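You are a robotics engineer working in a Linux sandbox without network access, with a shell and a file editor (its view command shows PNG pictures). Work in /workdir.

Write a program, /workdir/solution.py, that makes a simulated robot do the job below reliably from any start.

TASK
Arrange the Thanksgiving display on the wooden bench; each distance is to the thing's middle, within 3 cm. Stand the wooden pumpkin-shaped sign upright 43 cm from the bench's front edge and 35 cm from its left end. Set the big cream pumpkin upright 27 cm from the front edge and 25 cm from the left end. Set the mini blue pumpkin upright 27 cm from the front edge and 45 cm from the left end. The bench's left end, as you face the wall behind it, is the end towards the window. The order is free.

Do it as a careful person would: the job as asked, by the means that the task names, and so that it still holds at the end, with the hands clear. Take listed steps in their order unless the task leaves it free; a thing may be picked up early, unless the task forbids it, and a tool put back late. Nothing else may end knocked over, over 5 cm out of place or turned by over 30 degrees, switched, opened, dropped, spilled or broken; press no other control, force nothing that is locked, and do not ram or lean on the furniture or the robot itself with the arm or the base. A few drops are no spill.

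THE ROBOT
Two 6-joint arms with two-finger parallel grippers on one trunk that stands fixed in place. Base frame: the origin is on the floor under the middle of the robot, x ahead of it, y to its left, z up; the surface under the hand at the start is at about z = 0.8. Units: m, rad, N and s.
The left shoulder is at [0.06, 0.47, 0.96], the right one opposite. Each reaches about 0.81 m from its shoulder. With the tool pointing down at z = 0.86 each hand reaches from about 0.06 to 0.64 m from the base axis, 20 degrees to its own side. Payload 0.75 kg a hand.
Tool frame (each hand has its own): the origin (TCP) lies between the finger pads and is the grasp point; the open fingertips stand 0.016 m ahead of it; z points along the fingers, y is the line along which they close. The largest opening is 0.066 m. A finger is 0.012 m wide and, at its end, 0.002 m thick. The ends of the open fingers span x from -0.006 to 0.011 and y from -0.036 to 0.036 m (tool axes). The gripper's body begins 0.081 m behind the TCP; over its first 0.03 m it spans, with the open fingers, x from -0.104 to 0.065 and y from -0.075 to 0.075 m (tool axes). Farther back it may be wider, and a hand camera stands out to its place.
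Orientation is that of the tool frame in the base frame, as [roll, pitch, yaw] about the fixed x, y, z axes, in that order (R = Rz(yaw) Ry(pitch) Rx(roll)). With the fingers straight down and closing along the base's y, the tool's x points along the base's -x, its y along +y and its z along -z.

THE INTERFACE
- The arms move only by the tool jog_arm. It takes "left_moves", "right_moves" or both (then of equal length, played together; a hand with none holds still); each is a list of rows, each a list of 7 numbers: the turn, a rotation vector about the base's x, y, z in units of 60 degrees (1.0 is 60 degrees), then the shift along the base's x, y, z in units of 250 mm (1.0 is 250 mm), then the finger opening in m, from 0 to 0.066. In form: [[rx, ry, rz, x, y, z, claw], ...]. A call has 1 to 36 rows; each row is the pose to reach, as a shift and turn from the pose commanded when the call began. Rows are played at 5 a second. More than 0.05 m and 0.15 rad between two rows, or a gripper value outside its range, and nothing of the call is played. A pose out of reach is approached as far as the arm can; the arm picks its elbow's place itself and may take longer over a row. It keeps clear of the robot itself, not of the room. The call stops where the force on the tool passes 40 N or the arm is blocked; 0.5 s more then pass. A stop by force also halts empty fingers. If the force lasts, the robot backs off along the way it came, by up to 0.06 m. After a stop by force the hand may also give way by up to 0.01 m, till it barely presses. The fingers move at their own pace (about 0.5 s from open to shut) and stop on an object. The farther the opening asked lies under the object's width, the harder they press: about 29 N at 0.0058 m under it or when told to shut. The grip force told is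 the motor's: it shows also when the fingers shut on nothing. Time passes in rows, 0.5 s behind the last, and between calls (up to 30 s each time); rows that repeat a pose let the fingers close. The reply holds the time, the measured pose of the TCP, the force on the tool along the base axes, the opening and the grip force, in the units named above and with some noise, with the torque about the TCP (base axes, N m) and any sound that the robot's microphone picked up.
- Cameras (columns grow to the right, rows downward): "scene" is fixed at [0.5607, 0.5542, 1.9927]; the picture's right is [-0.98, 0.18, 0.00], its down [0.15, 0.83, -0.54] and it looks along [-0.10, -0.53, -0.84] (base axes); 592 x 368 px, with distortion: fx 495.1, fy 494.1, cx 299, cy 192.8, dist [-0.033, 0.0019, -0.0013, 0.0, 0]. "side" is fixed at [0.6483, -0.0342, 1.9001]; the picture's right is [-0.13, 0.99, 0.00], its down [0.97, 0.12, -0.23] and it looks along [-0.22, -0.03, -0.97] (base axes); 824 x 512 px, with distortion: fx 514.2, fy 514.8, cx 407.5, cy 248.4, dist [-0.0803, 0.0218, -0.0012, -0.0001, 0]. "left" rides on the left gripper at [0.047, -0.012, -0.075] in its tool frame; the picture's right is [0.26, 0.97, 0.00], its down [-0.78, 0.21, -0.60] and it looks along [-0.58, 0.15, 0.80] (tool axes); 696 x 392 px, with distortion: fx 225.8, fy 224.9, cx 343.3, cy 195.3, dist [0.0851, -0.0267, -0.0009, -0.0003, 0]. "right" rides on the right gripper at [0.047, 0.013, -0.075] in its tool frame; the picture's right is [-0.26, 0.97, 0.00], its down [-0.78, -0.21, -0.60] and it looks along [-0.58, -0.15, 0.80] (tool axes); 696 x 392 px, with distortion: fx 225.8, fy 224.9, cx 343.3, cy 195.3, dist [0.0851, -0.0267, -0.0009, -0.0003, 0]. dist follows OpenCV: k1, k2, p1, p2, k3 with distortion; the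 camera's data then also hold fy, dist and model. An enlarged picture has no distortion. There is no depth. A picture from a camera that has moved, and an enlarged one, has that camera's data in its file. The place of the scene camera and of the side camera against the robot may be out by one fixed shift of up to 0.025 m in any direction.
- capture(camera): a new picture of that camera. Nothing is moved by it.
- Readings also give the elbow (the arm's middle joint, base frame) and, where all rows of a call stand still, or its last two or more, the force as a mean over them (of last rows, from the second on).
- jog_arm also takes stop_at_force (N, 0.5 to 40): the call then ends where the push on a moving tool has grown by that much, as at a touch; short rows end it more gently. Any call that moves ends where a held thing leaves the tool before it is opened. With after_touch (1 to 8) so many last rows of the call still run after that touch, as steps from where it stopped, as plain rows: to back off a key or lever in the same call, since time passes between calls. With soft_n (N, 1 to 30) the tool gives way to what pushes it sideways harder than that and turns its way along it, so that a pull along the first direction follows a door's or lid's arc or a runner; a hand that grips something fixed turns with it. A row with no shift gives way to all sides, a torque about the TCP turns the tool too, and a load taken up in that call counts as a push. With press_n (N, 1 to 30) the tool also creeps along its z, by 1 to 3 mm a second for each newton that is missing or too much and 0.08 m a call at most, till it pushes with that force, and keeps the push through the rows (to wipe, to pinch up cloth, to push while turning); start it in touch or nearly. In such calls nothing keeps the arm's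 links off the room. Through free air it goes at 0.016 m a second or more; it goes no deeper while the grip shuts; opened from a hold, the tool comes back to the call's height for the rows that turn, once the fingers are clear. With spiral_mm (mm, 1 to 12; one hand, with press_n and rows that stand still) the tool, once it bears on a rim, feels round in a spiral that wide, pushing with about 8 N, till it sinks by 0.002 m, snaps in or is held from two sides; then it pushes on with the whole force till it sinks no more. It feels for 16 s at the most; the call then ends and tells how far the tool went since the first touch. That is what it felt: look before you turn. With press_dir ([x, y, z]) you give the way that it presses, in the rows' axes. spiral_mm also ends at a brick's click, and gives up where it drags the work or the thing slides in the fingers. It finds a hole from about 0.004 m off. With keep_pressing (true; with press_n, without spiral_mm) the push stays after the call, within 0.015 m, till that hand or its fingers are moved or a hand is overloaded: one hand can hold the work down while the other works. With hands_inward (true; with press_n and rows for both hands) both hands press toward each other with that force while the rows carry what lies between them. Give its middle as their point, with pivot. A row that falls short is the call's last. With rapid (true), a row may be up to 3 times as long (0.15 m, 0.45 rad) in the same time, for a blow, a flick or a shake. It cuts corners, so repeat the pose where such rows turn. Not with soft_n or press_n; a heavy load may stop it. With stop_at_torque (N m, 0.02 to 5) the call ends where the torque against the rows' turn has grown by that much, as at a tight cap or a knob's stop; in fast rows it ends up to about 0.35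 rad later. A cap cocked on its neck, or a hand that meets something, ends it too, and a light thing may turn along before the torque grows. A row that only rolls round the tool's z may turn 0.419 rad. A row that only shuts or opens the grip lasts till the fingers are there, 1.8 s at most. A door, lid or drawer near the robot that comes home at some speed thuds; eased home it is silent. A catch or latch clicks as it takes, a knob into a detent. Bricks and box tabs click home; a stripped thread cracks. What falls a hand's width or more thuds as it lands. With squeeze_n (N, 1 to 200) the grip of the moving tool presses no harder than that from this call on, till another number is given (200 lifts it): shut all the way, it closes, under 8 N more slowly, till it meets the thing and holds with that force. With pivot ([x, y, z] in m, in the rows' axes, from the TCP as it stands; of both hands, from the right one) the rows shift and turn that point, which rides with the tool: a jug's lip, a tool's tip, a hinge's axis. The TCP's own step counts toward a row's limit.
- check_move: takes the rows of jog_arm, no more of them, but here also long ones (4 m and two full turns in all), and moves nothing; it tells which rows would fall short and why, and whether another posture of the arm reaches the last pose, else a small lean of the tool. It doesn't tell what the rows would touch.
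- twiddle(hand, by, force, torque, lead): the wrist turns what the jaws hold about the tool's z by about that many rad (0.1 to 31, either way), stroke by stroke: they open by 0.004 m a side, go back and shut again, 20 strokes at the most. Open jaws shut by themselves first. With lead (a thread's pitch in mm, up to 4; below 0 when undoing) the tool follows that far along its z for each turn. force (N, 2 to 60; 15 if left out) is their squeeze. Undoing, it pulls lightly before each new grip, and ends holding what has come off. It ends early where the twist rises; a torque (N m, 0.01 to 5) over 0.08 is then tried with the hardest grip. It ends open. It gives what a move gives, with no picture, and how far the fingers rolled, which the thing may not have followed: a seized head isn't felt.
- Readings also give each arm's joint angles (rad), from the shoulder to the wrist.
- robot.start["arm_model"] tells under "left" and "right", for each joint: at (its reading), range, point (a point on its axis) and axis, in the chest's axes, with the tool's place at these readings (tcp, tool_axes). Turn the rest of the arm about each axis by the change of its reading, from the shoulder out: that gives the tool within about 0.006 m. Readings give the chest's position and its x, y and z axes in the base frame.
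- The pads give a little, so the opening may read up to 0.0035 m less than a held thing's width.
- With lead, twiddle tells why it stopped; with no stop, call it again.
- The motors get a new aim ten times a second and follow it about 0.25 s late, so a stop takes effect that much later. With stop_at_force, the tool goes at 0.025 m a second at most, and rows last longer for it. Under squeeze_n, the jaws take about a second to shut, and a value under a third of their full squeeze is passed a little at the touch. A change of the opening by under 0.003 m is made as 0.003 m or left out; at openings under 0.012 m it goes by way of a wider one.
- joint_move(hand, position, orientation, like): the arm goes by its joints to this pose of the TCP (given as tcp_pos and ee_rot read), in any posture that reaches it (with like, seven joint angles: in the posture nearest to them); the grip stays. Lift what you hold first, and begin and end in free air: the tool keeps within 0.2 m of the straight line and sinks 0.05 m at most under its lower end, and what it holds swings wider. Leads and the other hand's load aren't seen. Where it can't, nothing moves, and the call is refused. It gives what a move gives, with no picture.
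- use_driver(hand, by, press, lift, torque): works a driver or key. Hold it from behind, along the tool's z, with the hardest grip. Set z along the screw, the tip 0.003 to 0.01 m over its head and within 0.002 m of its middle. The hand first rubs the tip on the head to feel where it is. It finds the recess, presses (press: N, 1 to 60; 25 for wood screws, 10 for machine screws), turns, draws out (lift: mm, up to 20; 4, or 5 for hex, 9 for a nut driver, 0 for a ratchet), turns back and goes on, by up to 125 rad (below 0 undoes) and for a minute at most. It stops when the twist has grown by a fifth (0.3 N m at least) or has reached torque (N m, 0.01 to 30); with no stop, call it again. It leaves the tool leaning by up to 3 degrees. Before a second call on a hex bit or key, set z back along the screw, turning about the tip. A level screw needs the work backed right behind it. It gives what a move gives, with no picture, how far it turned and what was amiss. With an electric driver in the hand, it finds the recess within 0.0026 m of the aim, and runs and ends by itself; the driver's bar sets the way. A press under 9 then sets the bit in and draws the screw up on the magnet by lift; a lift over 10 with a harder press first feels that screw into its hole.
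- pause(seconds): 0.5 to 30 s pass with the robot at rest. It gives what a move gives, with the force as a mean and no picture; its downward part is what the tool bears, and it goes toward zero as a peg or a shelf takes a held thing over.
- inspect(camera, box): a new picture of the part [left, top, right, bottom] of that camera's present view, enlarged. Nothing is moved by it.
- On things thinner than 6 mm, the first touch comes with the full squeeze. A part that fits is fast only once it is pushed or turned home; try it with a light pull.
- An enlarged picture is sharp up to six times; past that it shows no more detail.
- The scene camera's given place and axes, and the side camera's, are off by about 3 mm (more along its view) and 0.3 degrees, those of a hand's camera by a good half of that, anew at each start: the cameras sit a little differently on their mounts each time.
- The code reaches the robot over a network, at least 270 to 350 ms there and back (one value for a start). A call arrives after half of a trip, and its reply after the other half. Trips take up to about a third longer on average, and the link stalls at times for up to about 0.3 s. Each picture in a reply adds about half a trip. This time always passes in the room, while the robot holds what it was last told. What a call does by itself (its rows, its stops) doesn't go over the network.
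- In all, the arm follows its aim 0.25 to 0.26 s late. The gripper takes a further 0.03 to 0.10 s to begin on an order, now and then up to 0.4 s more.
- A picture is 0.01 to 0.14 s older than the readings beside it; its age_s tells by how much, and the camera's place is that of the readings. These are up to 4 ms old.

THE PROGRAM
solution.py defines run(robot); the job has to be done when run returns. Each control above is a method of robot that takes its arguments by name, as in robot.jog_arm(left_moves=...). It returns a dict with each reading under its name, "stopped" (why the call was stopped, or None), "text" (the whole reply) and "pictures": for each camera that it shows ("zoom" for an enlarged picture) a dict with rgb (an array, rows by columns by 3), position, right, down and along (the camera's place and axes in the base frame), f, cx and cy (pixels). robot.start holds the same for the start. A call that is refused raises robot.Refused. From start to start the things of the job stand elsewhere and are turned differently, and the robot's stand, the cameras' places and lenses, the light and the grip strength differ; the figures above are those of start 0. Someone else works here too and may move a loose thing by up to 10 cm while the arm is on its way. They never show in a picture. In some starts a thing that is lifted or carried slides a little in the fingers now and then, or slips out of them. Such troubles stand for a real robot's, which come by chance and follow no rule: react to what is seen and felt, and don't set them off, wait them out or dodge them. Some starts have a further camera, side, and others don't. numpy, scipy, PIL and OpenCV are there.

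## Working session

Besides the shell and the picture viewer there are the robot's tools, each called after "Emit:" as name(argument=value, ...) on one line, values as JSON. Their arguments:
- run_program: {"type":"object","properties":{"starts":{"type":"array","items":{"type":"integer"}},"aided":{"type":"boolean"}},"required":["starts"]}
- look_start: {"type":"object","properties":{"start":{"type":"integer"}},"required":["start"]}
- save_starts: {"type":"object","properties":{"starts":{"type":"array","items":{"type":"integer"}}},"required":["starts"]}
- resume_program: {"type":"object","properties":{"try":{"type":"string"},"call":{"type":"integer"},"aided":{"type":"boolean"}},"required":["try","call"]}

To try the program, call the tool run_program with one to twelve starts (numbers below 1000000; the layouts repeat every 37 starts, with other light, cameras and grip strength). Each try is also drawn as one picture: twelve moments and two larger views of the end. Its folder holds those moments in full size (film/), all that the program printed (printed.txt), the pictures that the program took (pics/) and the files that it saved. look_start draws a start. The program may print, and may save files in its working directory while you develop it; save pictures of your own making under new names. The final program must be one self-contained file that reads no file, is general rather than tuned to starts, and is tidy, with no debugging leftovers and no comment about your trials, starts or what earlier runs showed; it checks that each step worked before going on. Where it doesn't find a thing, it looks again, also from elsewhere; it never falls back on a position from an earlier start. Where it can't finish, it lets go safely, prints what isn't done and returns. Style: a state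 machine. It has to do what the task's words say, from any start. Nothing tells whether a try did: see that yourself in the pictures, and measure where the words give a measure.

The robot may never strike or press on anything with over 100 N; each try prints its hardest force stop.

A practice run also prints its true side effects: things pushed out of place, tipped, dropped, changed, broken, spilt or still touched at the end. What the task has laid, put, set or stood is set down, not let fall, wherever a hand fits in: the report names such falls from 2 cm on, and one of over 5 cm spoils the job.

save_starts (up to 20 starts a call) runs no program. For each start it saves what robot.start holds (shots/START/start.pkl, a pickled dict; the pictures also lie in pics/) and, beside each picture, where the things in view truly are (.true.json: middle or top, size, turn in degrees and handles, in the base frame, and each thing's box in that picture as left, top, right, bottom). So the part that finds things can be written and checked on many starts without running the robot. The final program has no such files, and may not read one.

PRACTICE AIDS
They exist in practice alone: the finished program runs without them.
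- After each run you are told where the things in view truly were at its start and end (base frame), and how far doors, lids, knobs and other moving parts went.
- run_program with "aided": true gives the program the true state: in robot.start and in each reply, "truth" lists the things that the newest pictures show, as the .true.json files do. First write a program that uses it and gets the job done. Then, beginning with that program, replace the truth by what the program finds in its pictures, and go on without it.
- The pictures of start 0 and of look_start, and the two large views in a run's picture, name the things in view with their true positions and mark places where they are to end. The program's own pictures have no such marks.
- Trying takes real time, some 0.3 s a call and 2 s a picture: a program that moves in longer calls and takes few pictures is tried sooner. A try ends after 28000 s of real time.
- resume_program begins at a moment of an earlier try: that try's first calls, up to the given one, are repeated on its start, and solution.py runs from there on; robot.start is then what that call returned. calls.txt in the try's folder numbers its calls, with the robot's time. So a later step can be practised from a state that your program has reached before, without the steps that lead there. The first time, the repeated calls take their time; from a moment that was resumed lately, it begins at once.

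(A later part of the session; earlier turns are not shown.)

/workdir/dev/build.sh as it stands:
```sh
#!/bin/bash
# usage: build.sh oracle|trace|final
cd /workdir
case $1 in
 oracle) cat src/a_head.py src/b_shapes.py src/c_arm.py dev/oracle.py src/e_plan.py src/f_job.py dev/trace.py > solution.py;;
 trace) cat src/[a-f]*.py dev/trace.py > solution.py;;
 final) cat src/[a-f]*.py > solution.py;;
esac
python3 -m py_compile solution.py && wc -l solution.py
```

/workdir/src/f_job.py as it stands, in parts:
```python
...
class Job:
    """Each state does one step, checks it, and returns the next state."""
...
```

View /workdir/pics/trips_038.png

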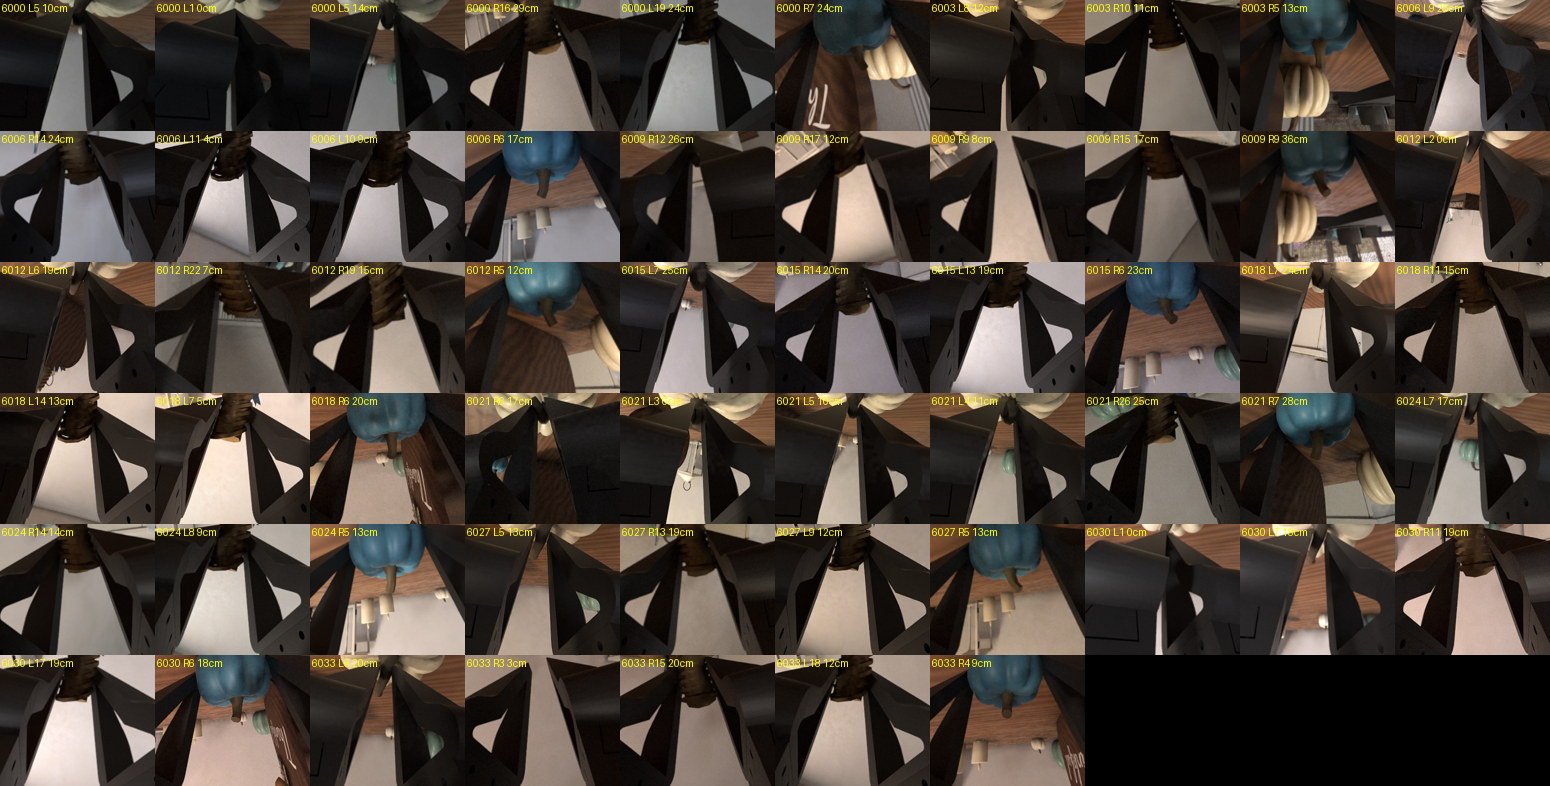

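View /workdir/pics/trips_039.png

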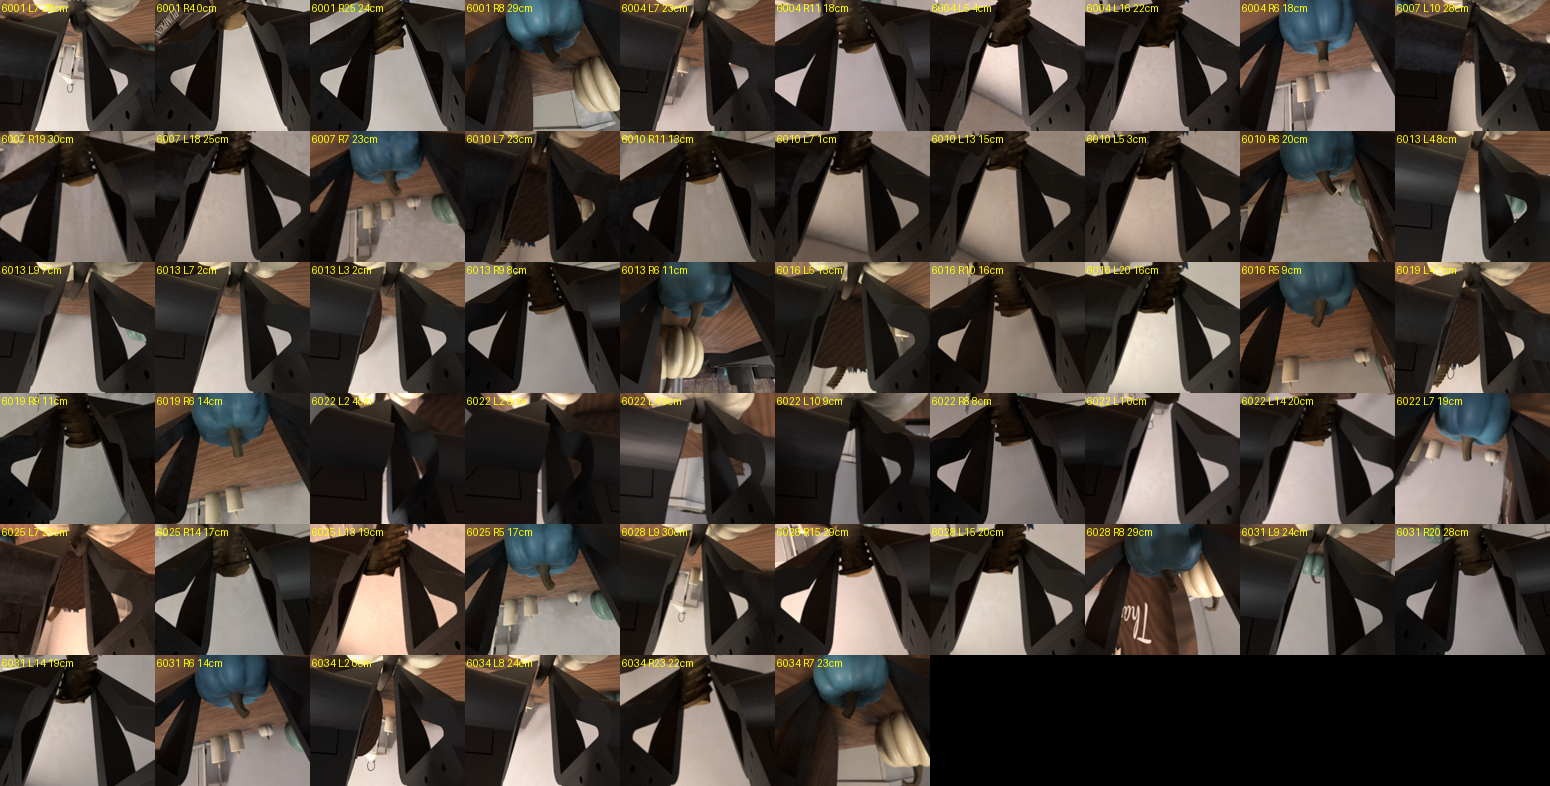

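View /workdir/pics/trips_040.png

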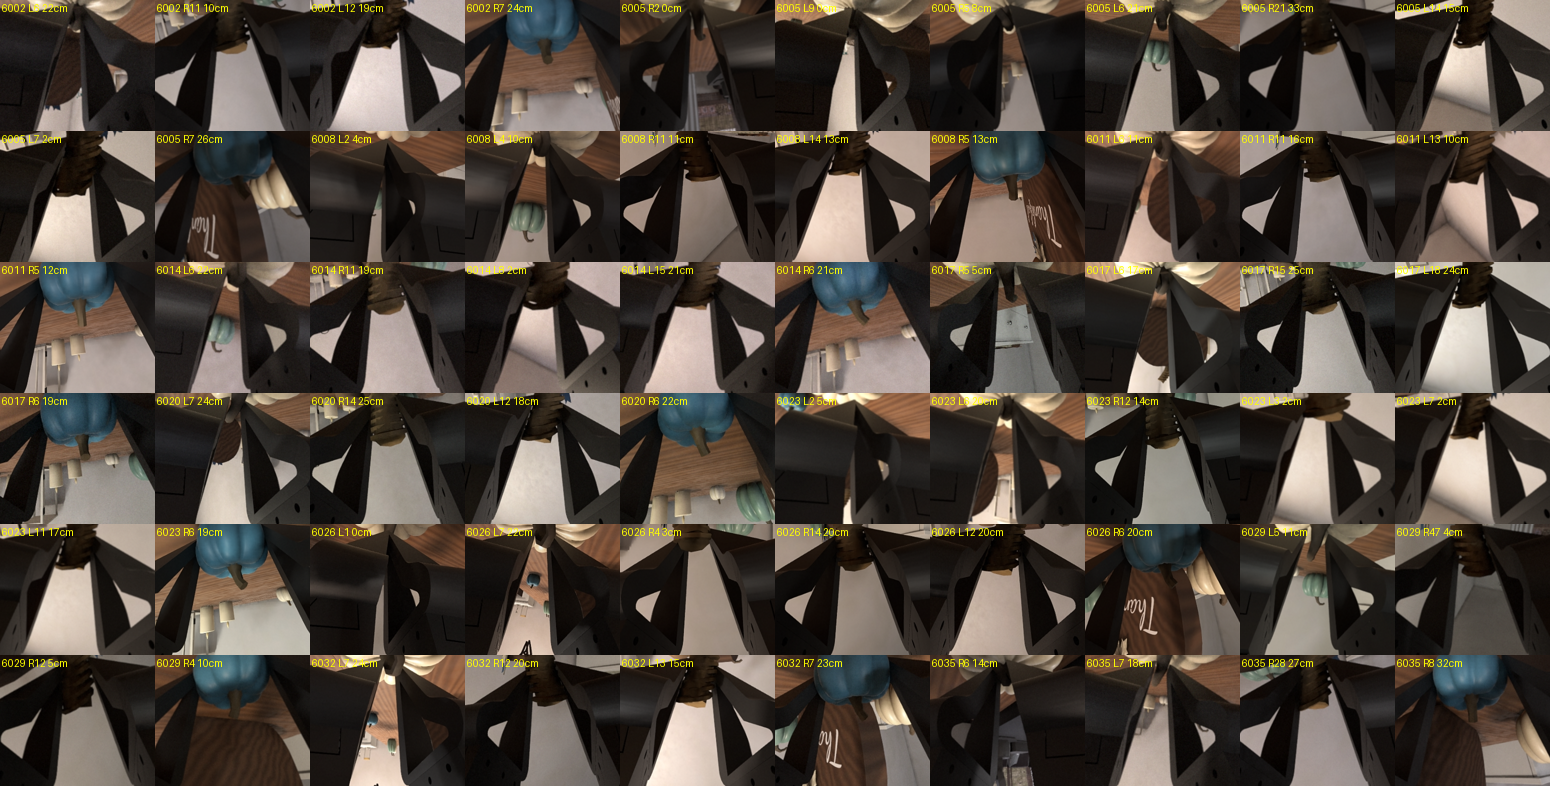

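View /workdir/pics/trips_042.png

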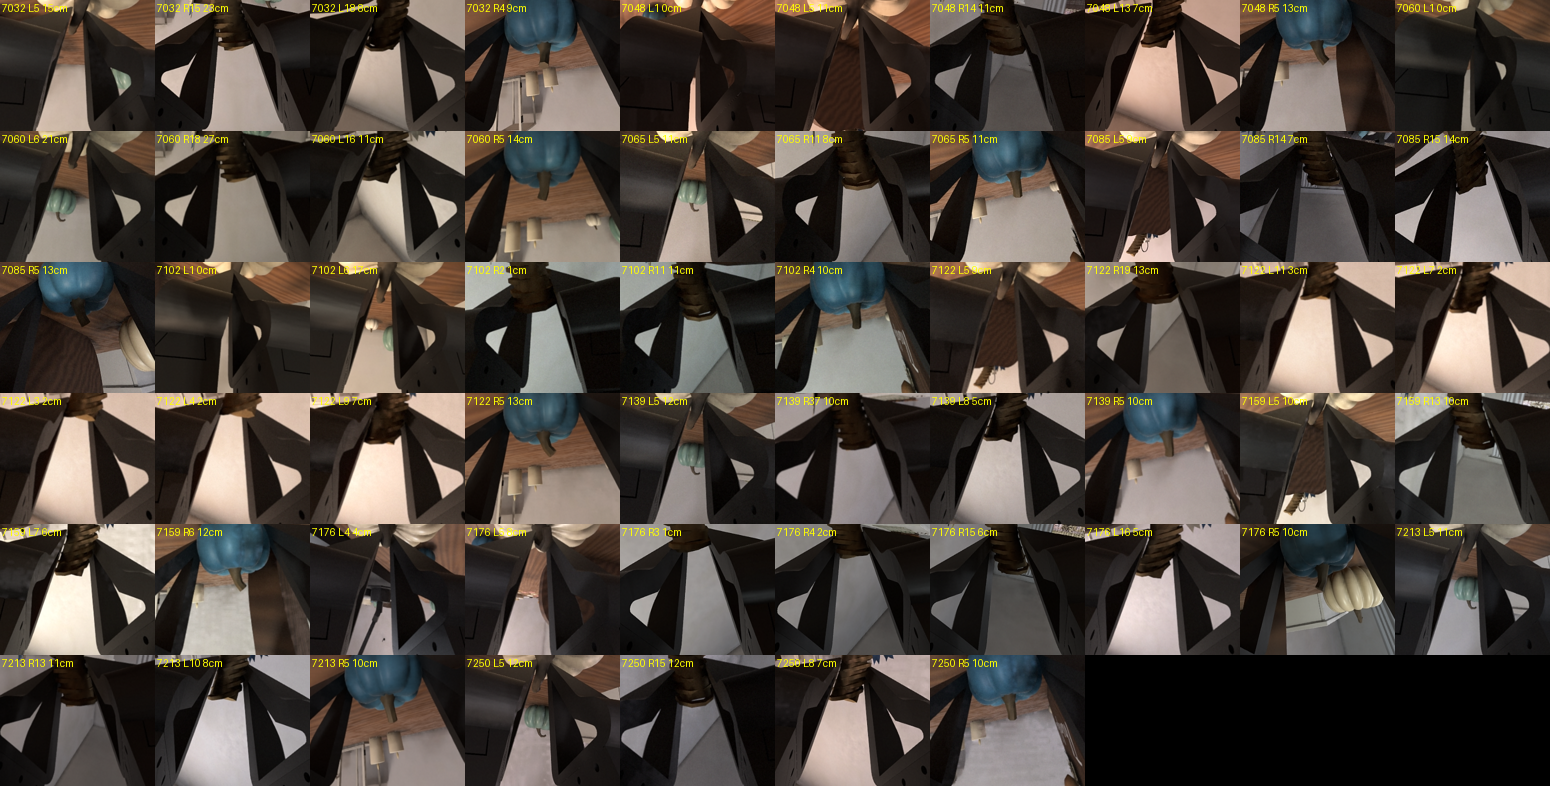

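```bash
cd /workdir; sed -i "s/print('\\\\n'\*2400); print('END'/print('END'/" dev/trace.py; cat >> dev/trace.py <<'E'
import os
if True:
    _choose=Job.choose
    def choose(self):
        if self.things[0].miss<.02 or len(self.things[0].plans)>3 or len(self.things[1].plans): return None
        return _choose(self)
    choose.__name__='choose'; Job.choose=choose
    _print=print; _out=open('log.txt','w')
    def print(*a): _print(*a,file=_out,flush=True)
E
dev/build.sh trace; python3 dev/cut.py 042_start7048:0 042_start7060:1 042_start7102:1 040_start6026:0 040_start6008:0 040_start6023:0 039_start6022:1 039_start6022:2
```

```text
1611 solution.py
042_start7048:0 jjsdjsdLjLjLjLjjLsdjjjjjjsdzz
042_start7060:1 jjsdjsdLjLjLjLjjLsdjjjjjjsdzz
042_start7102:1 jjsdjsdLjLjLjLjjLsdjjjjjjsdzz
040_start6026:0 jjsdjsdLjLjLjLjjLsdjjjjjjsdzz
040_start6008:0 jjsdjsdLjLjLjjLjjLsdjLsdjjjjjjsdzz
040_start6023:0 jjsdjsdLjLjLjLjjLsdjLsdjjjjjjsdzz
039_start6022:1 jjsdjsdLjLjLjLjjjLsdjLsdjjjjjjsdzz
039_start6022:2 jjsdjsdLjLjLjLjjLsdjLsdjjjjjjsdzz
```

Emit:
run_program(starts=[6000,6030,6026,7048,7060,7102,6008,6023,6022], aided=true)

```text
start 6000: the program ran to its end; ended at 214 s after 111 calls; force stops 0; side effects: none; picture: runs/043_start6000/film.png
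truly, at the start (base frame, m): wooden pumpkin sign middle [0.614, -0.25, 0.922], turned 0.0 degrees; decorating bench middle [0.666, -0.59, 0.4], turned 0.0 degrees; cream pumpkin middle [0.309, -0.044, 0.856], turned 36.0 degrees; mini pumpkin middle [0.327, -0.228, 0.83], turned 117.0 degrees; tall foam gourd middle [0.35, -0.95, 0.869], turned 0.0 degrees; tall foam gourd middle [0.35, -1.101, 0.869], turned 0.0 degrees; fabric maple leaf middle [0.515, -1.013, 0.8], its own corners [[0.556, -0.999, 0.8], [0.478, -0.989, 0.8], [0.469, -1.033, 0.8], [0.554, -1.044, 0.8]], 100% lying open
truly, at the end (base frame, m): wooden pumpkin sign middle [0.614, -0.25, 0.922], turned 0.0 degrees; decorating bench middle [0.666, -0.59, 0.4], turned 0.0 degrees; cream pumpkin middle [0.468, 0.17, 0.856], turned 40.0 degrees; mini pumpkin middle [0.327, -0.228, 0.83], turned 117.0 degrees; middle bench drawer middle [0.407, -0.59, 0.669], slid to 0.0 (shut 0.0, open 0.36)
truly, parts that move: middle bench drawer slides from 0 (shut) to 360 (open) mm: 0 at the start, 0 to 0 on the way, 0 at the end

start 6030: the program ran to its end; ended at 131 s after 74 calls; force stops 0; side effects: none; picture: runs/043_start6030/film.png
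truly, at the start (base frame, m): wooden pumpkin sign middle [0.601, -0.184, 0.922], turned 0.0 degrees; decorating bench middle [0.666, -0.59, 0.4], turned 0.0 degrees; cream pumpkin middle [0.38, 0.008, 0.856], turned -126.0 degrees; mini pumpkin middle [0.345, -0.181, 0.83], turned -163.0 degrees; tall foam gourd middle [0.35, -0.95, 0.869], turned 0.0 degrees; tall foam gourd middle [0.35, -1.101, 0.869], turned 0.0 degrees; fabric maple leaf middle [0.515, -1.013, 0.8], its own corners [[0.556, -0.999, 0.8], [0.478, -0.989, 0.8], [0.469, -1.033, 0.8], [0.554, -1.044, 0.8]], 100% lying open; left bench drawer middle [0.407, 0.023, 0.669], slid to 0.0 (shut 0.0, open 0.36)
truly, at the end (base frame, m): wooden pumpkin sign middle [0.601, -0.184, 0.922], turned 0.0 degrees; decorating bench middle [0.666, -0.59, 0.4], turned 0.0 degrees; cream pumpkin middle [0.466, 0.169, 0.856], turned -125.0 degrees; mini pumpkin middle [0.345, -0.181, 0.83], turned -163.0 degrees; middle bench drawer middle [0.407, -0.59, 0.669], slid to 0.0 (shut 0.0, open 0.36)
truly, parts that move: left bench drawer slides from 0 (shut) to 360 (open) mm: 0 at the start, 0 to 0 on the way, 0 at the end; middle bench drawer slides from 0 (shut) to 360 (open) mm: 0 at the start, 0 to 0 on the way, 0 at the end

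start 6026: the program ran to its end; ended at 208 s after 109 calls; force stops 0; side effects: none; picture: runs/043_start6026/film.png
truly, at the start (base frame, m): wooden pumpkin sign middle [0.603, -0.145, 0.922], turned 0.0 degrees; decorating bench middle [0.666, -0.54, 0.4], turned 0.0 degrees; cream pumpkin middle [0.353, 0.028, 0.856], turned -60.0 degrees; mini pumpkin middle [0.367, -0.154, 0.83], turned 163.0 degrees
truly, at the end (base frame, m): wooden pumpkin sign middle [0.603, -0.145, 0.922], turned 0.0 degrees; decorating bench middle [0.666, -0.54, 0.4], turned 0.0 degrees; cream pumpkin middle [0.469, 0.221, 0.856], turned -27.0 degrees; mini pumpkin middle [0.367, -0.154, 0.83], turned 163.0 degrees; tall foam gourd middle [0.35, -0.9, 0.869], turned 0.0 degrees

start 7048: the program ran to its end; ended at 125 s after 66 calls; force stops 0; side effects: none; picture: runs/043_start7048/film.png
truly, at the start (base frame, m): wooden pumpkin sign middle [0.66, -0.115, 0.922], turned 0.0 degrees; decorating bench middle [0.666, -0.64, 0.4], turned 0.0 degrees; cream pumpkin middle [0.357, 0.094, 0.856], turned -162.0 degrees; mini pumpkin middle [0.351, -0.12, 0.83], turned 82.0 degrees; tall foam gourd middle [0.35, -1.0, 0.869], turned 0.0 degrees
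truly, at the end (base frame, m): wooden pumpkin sign middle [0.66, -0.115, 0.922], turned 0.0 degrees; decorating bench middle [0.666, -0.64, 0.4], turned 0.0 degrees; cream pumpkin middle [0.47, 0.121, 0.856], turned -146.0 degrees; mini pumpkin middle [0.351, -0.12, 0.83], turned 82.0 degrees

start 7060: the program ran to its end; ended at 196 s after 102 calls; force stops 0; side effects: none; picture: runs/043_start7060/film.png
truly, at the start (base frame, m): wooden pumpkin sign middle [0.643, -0.146, 0.922], turned 0.0 degrees; decorating bench middle [0.666, -0.64, 0.4], turned 0.0 degrees; cream pumpkin middle [0.386, -0.012, 0.856], turned -77.0 degrees; mini pumpkin middle [0.357, -0.153, 0.83], turned -61.0 degrees
truly, at the end (base frame, m): wooden pumpkin sign middle [0.643, -0.146, 0.922], turned 0.0 degrees; decorating bench middle [0.666, -0.64, 0.4], turned 0.0 degrees; cream pumpkin middle [0.472, 0.117, 0.856], turned -90.0 degrees; mini pumpkin middle [0.357, -0.153, 0.83], turned -61.0 degrees

start 7102: the program ran to its end; ended at 182 s after 86 calls; force stops 0; side effects: none; picture: runs/043_start7102/film.png
truly, at the start (base frame, m): wooden pumpkin sign middle [0.66, -0.085, 0.922], turned 0.0 degrees; decorating bench middle [0.666, -0.64, 0.4], turned 0.0 degrees; cream pumpkin middle [0.346, 0.117, 0.856], turned -68.0 degrees; mini pumpkin middle [0.367, -0.076, 0.83], turned -23.0 degrees
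truly, at the end (base frame, m): wooden pumpkin sign middle [0.66, -0.085, 0.922], turned 0.0 degrees; decorating bench middle [0.666, -0.64, 0.4], turned 0.0 degrees; cream pumpkin middle [0.474, 0.119, 0.856], turned -81.0 degrees; mini pumpkin middle [0.367, -0.076, 0.83], turned -23.0 degrees

start 6008: the program ran to its end; ended at 126 s after 66 calls; force stops 0; side effects: none; picture: runs/043_start6008/film.png
truly, at the start (base frame, m): wooden pumpkin sign middle [0.587, -0.065, 0.922], turned 0.0 degrees; decorating bench middle [0.666, -0.59, 0.4], turned 0.0 degrees; cream pumpkin middle [0.359, 0.141, 0.856], turned 107.0 degrees; mini pumpkin middle [0.35, -0.075, 0.83], turned -5.0 degrees; tall foam gourd middle [0.35, -0.95, 0.869], turned 0.0 degrees; fabric maple leaf middle [0.515, -1.013, 0.8], its own corners [[0.556, -0.999, 0.8], [0.478, -0.989, 0.8], [0.469, -1.033, 0.8], [0.554, -1.044, 0.8]], 100% lying open
truly, at the end (base frame, m): wooden pumpkin sign middle [0.587, -0.065, 0.922], turned 0.0 degrees; decorating bench middle [0.666, -0.59, 0.4], turned 0.0 degrees; cream pumpkin middle [0.47, 0.169, 0.856], turned 89.0 degrees; mini pumpkin middle [0.35, -0.075, 0.83], turned -5.0 degrees
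truly, parts that move: middle bench drawer slides from 0 (shut) to 360 (open) mm: 0 at the start, 0 to 0 on the way, 0 at the end

start 6023: the program ran to its end; ended at 214 s after 108 calls; force stops 0; side effects: none; picture: runs/043_start6023/film.png
truly, at the start (base frame, m): wooden pumpkin sign middle [0.541, -0.201, 0.922], turned 0.0 degrees; decorating bench middle [0.666, -0.64, 0.4], turned 0.0 degrees; cream pumpkin middle [0.271, -0.007, 0.856], turned 33.0 degrees; mini pumpkin middle [0.304, -0.166, 0.83], turned 106.0 degrees; left bench drawer middle [0.407, -0.027, 0.669], slid to 0.0 (shut 0.0, open 0.36)
truly, at the end (base frame, m): wooden pumpkin sign middle [0.541, -0.201, 0.922], turned 0.0 degrees; decorating bench middle [0.666, -0.64, 0.4], turned 0.0 degrees; cream pumpkin middle [0.469, 0.122, 0.856], turned 52.0 degrees; mini pumpkin middle [0.304, -0.166, 0.83], turned 106.0 degrees
truly, parts that move: left bench drawer slides from 0 (shut) to 360 (open) mm: 0 at the start, 0 to 0 on the way, 0 at the end

start 6022: the program ran to its end; ended at 128 s after 70 calls; force stops 0; side effects: none; picture: runs/043_start6022/film.png
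truly, at the start (base frame, m): wooden pumpkin sign middle [0.48, -0.088, 0.922], turned 0.0 degrees; decorating bench middle [0.666, -0.54, 0.4], turned 0.0 degrees; cream pumpkin middle [0.276, 0.103, 0.856], turned 150.0 degrees; mini pumpkin middle [0.284, -0.094, 0.83], turned -12.0 degrees; tall foam gourd middle [0.35, -0.9, 0.869], turned 0.0 degrees; middle bench drawer middle [0.407, -0.54, 0.669], slid to 0.0 (shut 0.0, open 0.36); fabric maple leaf middle [0.515, -0.963, 0.8], its own corners [[0.556, -0.949, 0.8], [0.478, -0.939, 0.8], [0.469, -0.983, 0.8], [0.554, -0.994, 0.8]], 100% lying open; tall foam gourd middle [0.35, -1.051, 0.869], turned 0.0 degrees; left bench drawer middle [0.407, 0.073, 0.669], slid to 0.0 (shut 0.0, open 0.36)
truly, at the end (base frame, m): wooden pumpkin sign middle [0.48, -0.088, 0.922], turned 0.0 degrees; decorating bench middle [0.666, -0.54, 0.4], turned 0.0 degrees; cream pumpkin middle [0.472, 0.22, 0.856], turned 153.0 degrees; mini pumpkin middle [0.284, -0.094, 0.83], turned -12.0 degrees; tall foam gourd middle [0.35, -0.9, 0.869], turned 0.0 degrees; middle bench drawer middle [0.407, -0.54, 0.669], slid to 0.0 (shut 0.0, open 0.36)
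truly, parts that move: middle bench drawer slides from 0 (shut) to 360 (open) mm: 0 at the start, 0 to 0 on the way, 0 at the end; left bench drawer slides from 0 (shut) to 360 (open) mm: 0 at the start, 0 to 0 on the way, 0 at the end
```

View /workdir/pics/cut.png

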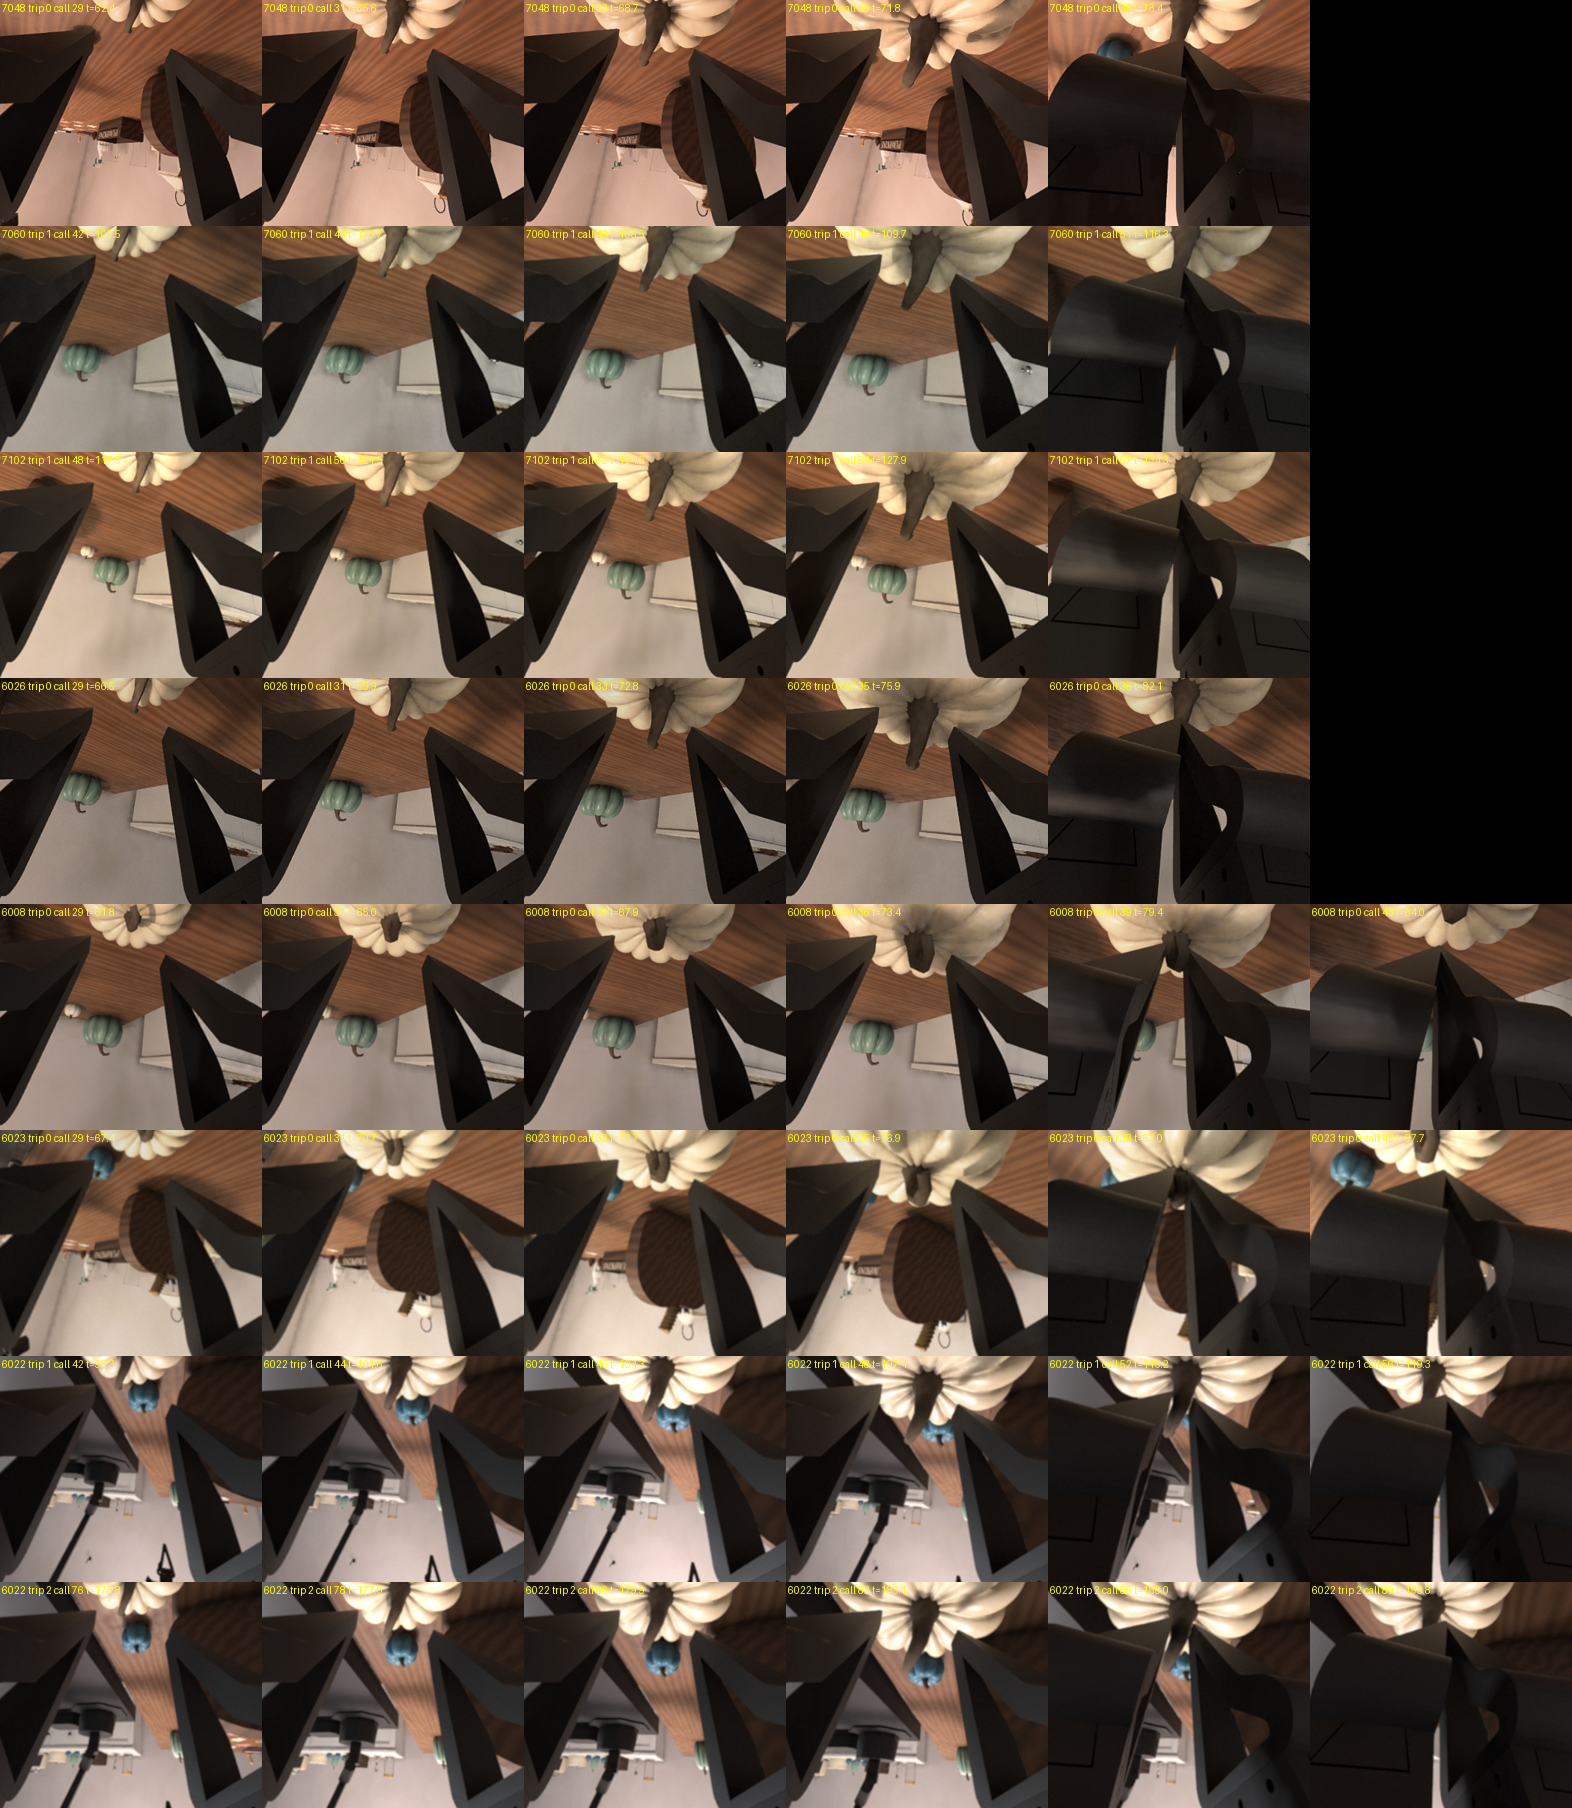

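```bash
cd /workdir; cp keep/v3.py solution.py; for d in runs/043_*; do echo "== $d"; grep -E "PLAN|study|curl| take | lift |level|get_clear|INSEC" $d/log.txt | cut -c1-170 | head -16; done
```

```text
== runs/043_start6000
     study cream pumpkin 0.85 est-true [ 0 -7  0] yaw 4 z 0/0 tilt 0/0
PLAN cream pumpkin left final=True pitch 63 az -50>-50 rel -180 D 0.496 to [0.469 0.164] yaw 130
     curl False 0
38 86s take L [ 0.296 -0.039  0.906] w11.6 F5 Fz0    [cream [ 0.311 -0.043  0.856] y37 t1]
39 88s lift L [ 0.297 -0.041  0.921] w11.6 F9 Fz-3    [cream [ 0.312 -0.045  0.872] y38 t1]
     study cream pumpkin 0.84 est-true [ 0 -6  0] yaw 1 z 0/0 tilt 0/0
PLAN cream pumpkin left final=True pitch 63 az -50>-50 rel -180 D 0.441 to [0.469 0.164] yaw 130
     curl False -0
85 170s take L [0.398 0.092 0.908] w11.9 F6 Fz0    [cream [0.411 0.089 0.856] y42 t1]
86 172s lift L [0.398 0.092 0.921] w11.9 F8 Fz-2    [cream [0.41  0.089 0.869] y42 t1]
== runs/043_start6008
     study cream pumpkin 0.80 est-true [8 0 0] yaw -2 z 0/0 tilt 0/0
PLAN cream pumpkin left final=True pitch 63 az 15>0 rel -180 D 0.452 to [0.477 0.17 ] yaw -180
     curl False 4
36 78s take L [0.356 0.139 0.911] w11.5 F6 Fz0   
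37 80s lift L [0.356 0.138 0.925] w11.5 F7 Fz-3    [cream [0.359 0.139 0.87 ] y108 t1]
== runs/043_start6022
     study cream pumpkin 0.77 est-true [3 8 0] yaw 0 z 0/0 tilt 0/0
PLAN cream pumpkin left final=True pitch 72 az 60>55 rel -180 D 0.497 to [0.473 0.228] yaw -125
     curl False 0
36 76s take L [0.272 0.1   0.911] w8.9 F3 Fz0    [cream [0.274 0.107 0.857] y161 t0]
37 78s lift L [0.272 0.1   0.925] w8.9 F10 Fz-2    [cream [0.274 0.107 0.87 ] y161 t0]
== runs/043_start6023
     study cream pumpkin 0.80 est-true [-4  1  0] yaw -3 z 0/0 tilt 0/0
PLAN cream pumpkin left final=True pitch 63 az -60>-55 rel -180 D 0.453 to [0.465 0.123] yaw 125
     curl False -1
36 83s take L [0.268 0.017 0.904] w9.5 F6 Fz0    [cream [ 0.272 -0.007  0.856] y40 t0]
37 86s lift L [0.268 0.016 0.919] w8.8 F7 Fz-3    [cream [ 0.272 -0.006  0.859] y37 t6]
     load 0.37 0.38 E [ -7 -11   1] [-0.6 -0.9 -3.5] est-true [-3  4  1] yaw -4 z 4/3 tilt 0/6 grip [ 10   4 116] slid 12 INSECURE
     study cream pumpkin 0.80 est-true [-4  2  0] yaw -2 z 0/0 tilt 0/0
PLAN cream pumpkin left final=True pitch 72 az -50>-50 rel -180 D 0.483 to [0.465 0.123] yaw 130
     curl False -1
71 157s take L [0.265 0.019 0.906] w9.2 F1 Fz1    [cream [ 0.271 -0.002  0.856] y52 t0]
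72 160s lift L [0.264 0.02  0.919] w9.0 F6 Fz-6    [cream [ 0.27  -0.001  0.869] y52 t1]
== runs/043_start6026
     study cream pumpkin 0.76 est-true [-1 -7  0] yaw 0 z 0/0 tilt 0/0
PLAN cream pumpkin left final=True pitch 63 az 20>10 rel -10 D 0.536 to [0.468 0.213] yaw 20
     curl False -5
36 81s take L [0.352 0.027 0.902] w17.8 F6 Fz-0    [cream [0.354 0.025 0.856] y-60 t0]
37 84s lift L [0.35  0.026 0.915] w11.8 F5 Fz-5    [cream [0.355 0.026 0.865] y-62 t3]
     study cream pumpkin 0.76 est-true [-1 -7  0] yaw 3 z 0/0 tilt 0/0
PLAN cream pumpkin left final=True pitch 63 az -130>-115 rel -160 D 0.533 to [0.468 0.213] yaw 45
     curl False 0
71 151s take L [0.366 0.035 0.91 ] w12.0 F6 Fz0    [cream [0.358 0.027 0.856] y-46 t1]
72 153s lift L [0.367 0.036 0.921] w12.0 F15 Fz-1    [cream [0.36  0.028 0.867] y-45 t1]
== runs/043_start6030
     study cream pumpkin 0.81 est-true [-2 -6  0] yaw 1 z 0/0 tilt 0/0
PLAN cream pumpkin left final=True pitch 63 az -35>-35 rel 0 D 0.501 to [0.467 0.163] yaw -35
     curl False -0
36 75s take L [ 0.376 -0.     0.913] w11.9 F8 Fz2    [cream [0.38  0.007 0.856] y-124 t0]
37 77s lift L [ 0.375 -0.     0.921] w11.8 F14 Fz-2    [cream [0.379 0.007 0.865] y-125 t1]
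== runs/043_start7048
     study cream pumpkin 0.83 est-true [-2 -5  0] yaw 2 z 0/0 tilt 0/0
PLAN cream pumpkin left final=True pitch 63 az -70>-55 rel 0 D 0.473 to [0.467 0.115] yaw -55
     curl False -0
36 77s take L [0.355 0.093 0.91 ] w11.8 F3 Fz1   
37 79s lift L [0.355 0.094 0.923] w11.8 F7 Fz-6    [cream [0.357 0.094 0.869] y-161 t0]
== runs/043_start7060
     study cream pumpkin 0.81 est-true [-1 -3  0] yaw 2 z 0/0 tilt 0/0
PLAN cream pumpkin left final=True pitch 54 az -5>-10 rel -20 D 0.528 to [0.468 0.116] yaw 10
     curl False -6
36 80s take L [ 0.386 -0.024  0.909] w12.1 F17 Fz4    [cream [ 0.385 -0.012  0.857] y-81 t1]
37 83s lift L [ 0.384 -0.021  0.92 ] w8.7 F5 Fz-4    [cream [ 0.381 -0.011  0.856] y-81 t0]
     study cream pumpkin 0.81 est-true [-1 -3  0] yaw 1 z 0/0 tilt 0/0
PLAN cream pumpkin left final=True pitch 54 az 0>-10 rel -10 D 0.535 to [0.468 0.116] yaw 0
     curl False -5
68 143s take L [ 0.38  -0.024  0.91 ] w11.8 F7 Fz0    [cream [ 0.379 -0.013  0.856] y-81 t0]
69 145s lift L [ 0.376 -0.024  0.918] w11.8 F20 Fz-3    [cream [ 0.374 -0.013  0.864] y-81 t1]
== runs/043_start7102
     study cream pumpkin 0.82 est-true [-3  4  0] yaw 3 z 0/0 tilt 0/0
PLAN cream pumpkin left final=True pitch 63 az -155>-105 rel -180 D 0.514 to [0.466 0.124] yaw 75
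     study cream pumpkin 0.81 est-true [-2  4  0] yaw 5 z 0/0 tilt 0/0
PLAN cream pumpkin left final=True pitch 63 az 25>10 rel 0 D 0.499 to [0.466 0.124] yaw 10
     curl False 0
51 123s take L [0.295 0.183 0.906] w11.2 F7 Fz3    [cream [0.293 0.169 0.856] y-70 t0]
52 126s lift L [0.294 0.184 0.919] w11.2 F3 Fz-3    [cream [0.293 0.171 0.869] y-69 t0]
79 161s get_clear L [0.469 0.132 0.902] w13.3 F2 Fz1   
80 164s get_clear L [0.469 0.131 0.939] w13.3 F13 Fz1   
```

```bash
cd /workdir; md5sum solution.py keep/v3.py; grep -n -i -E "truth|pickle|open\(|debug|trial|start [0-9]" solution.py
```

```text
3b273ae0dfad238655b472b11ecca0f6  solution.py
3b273ae0dfad238655b472b11ecca0f6  keep/v3.py
```

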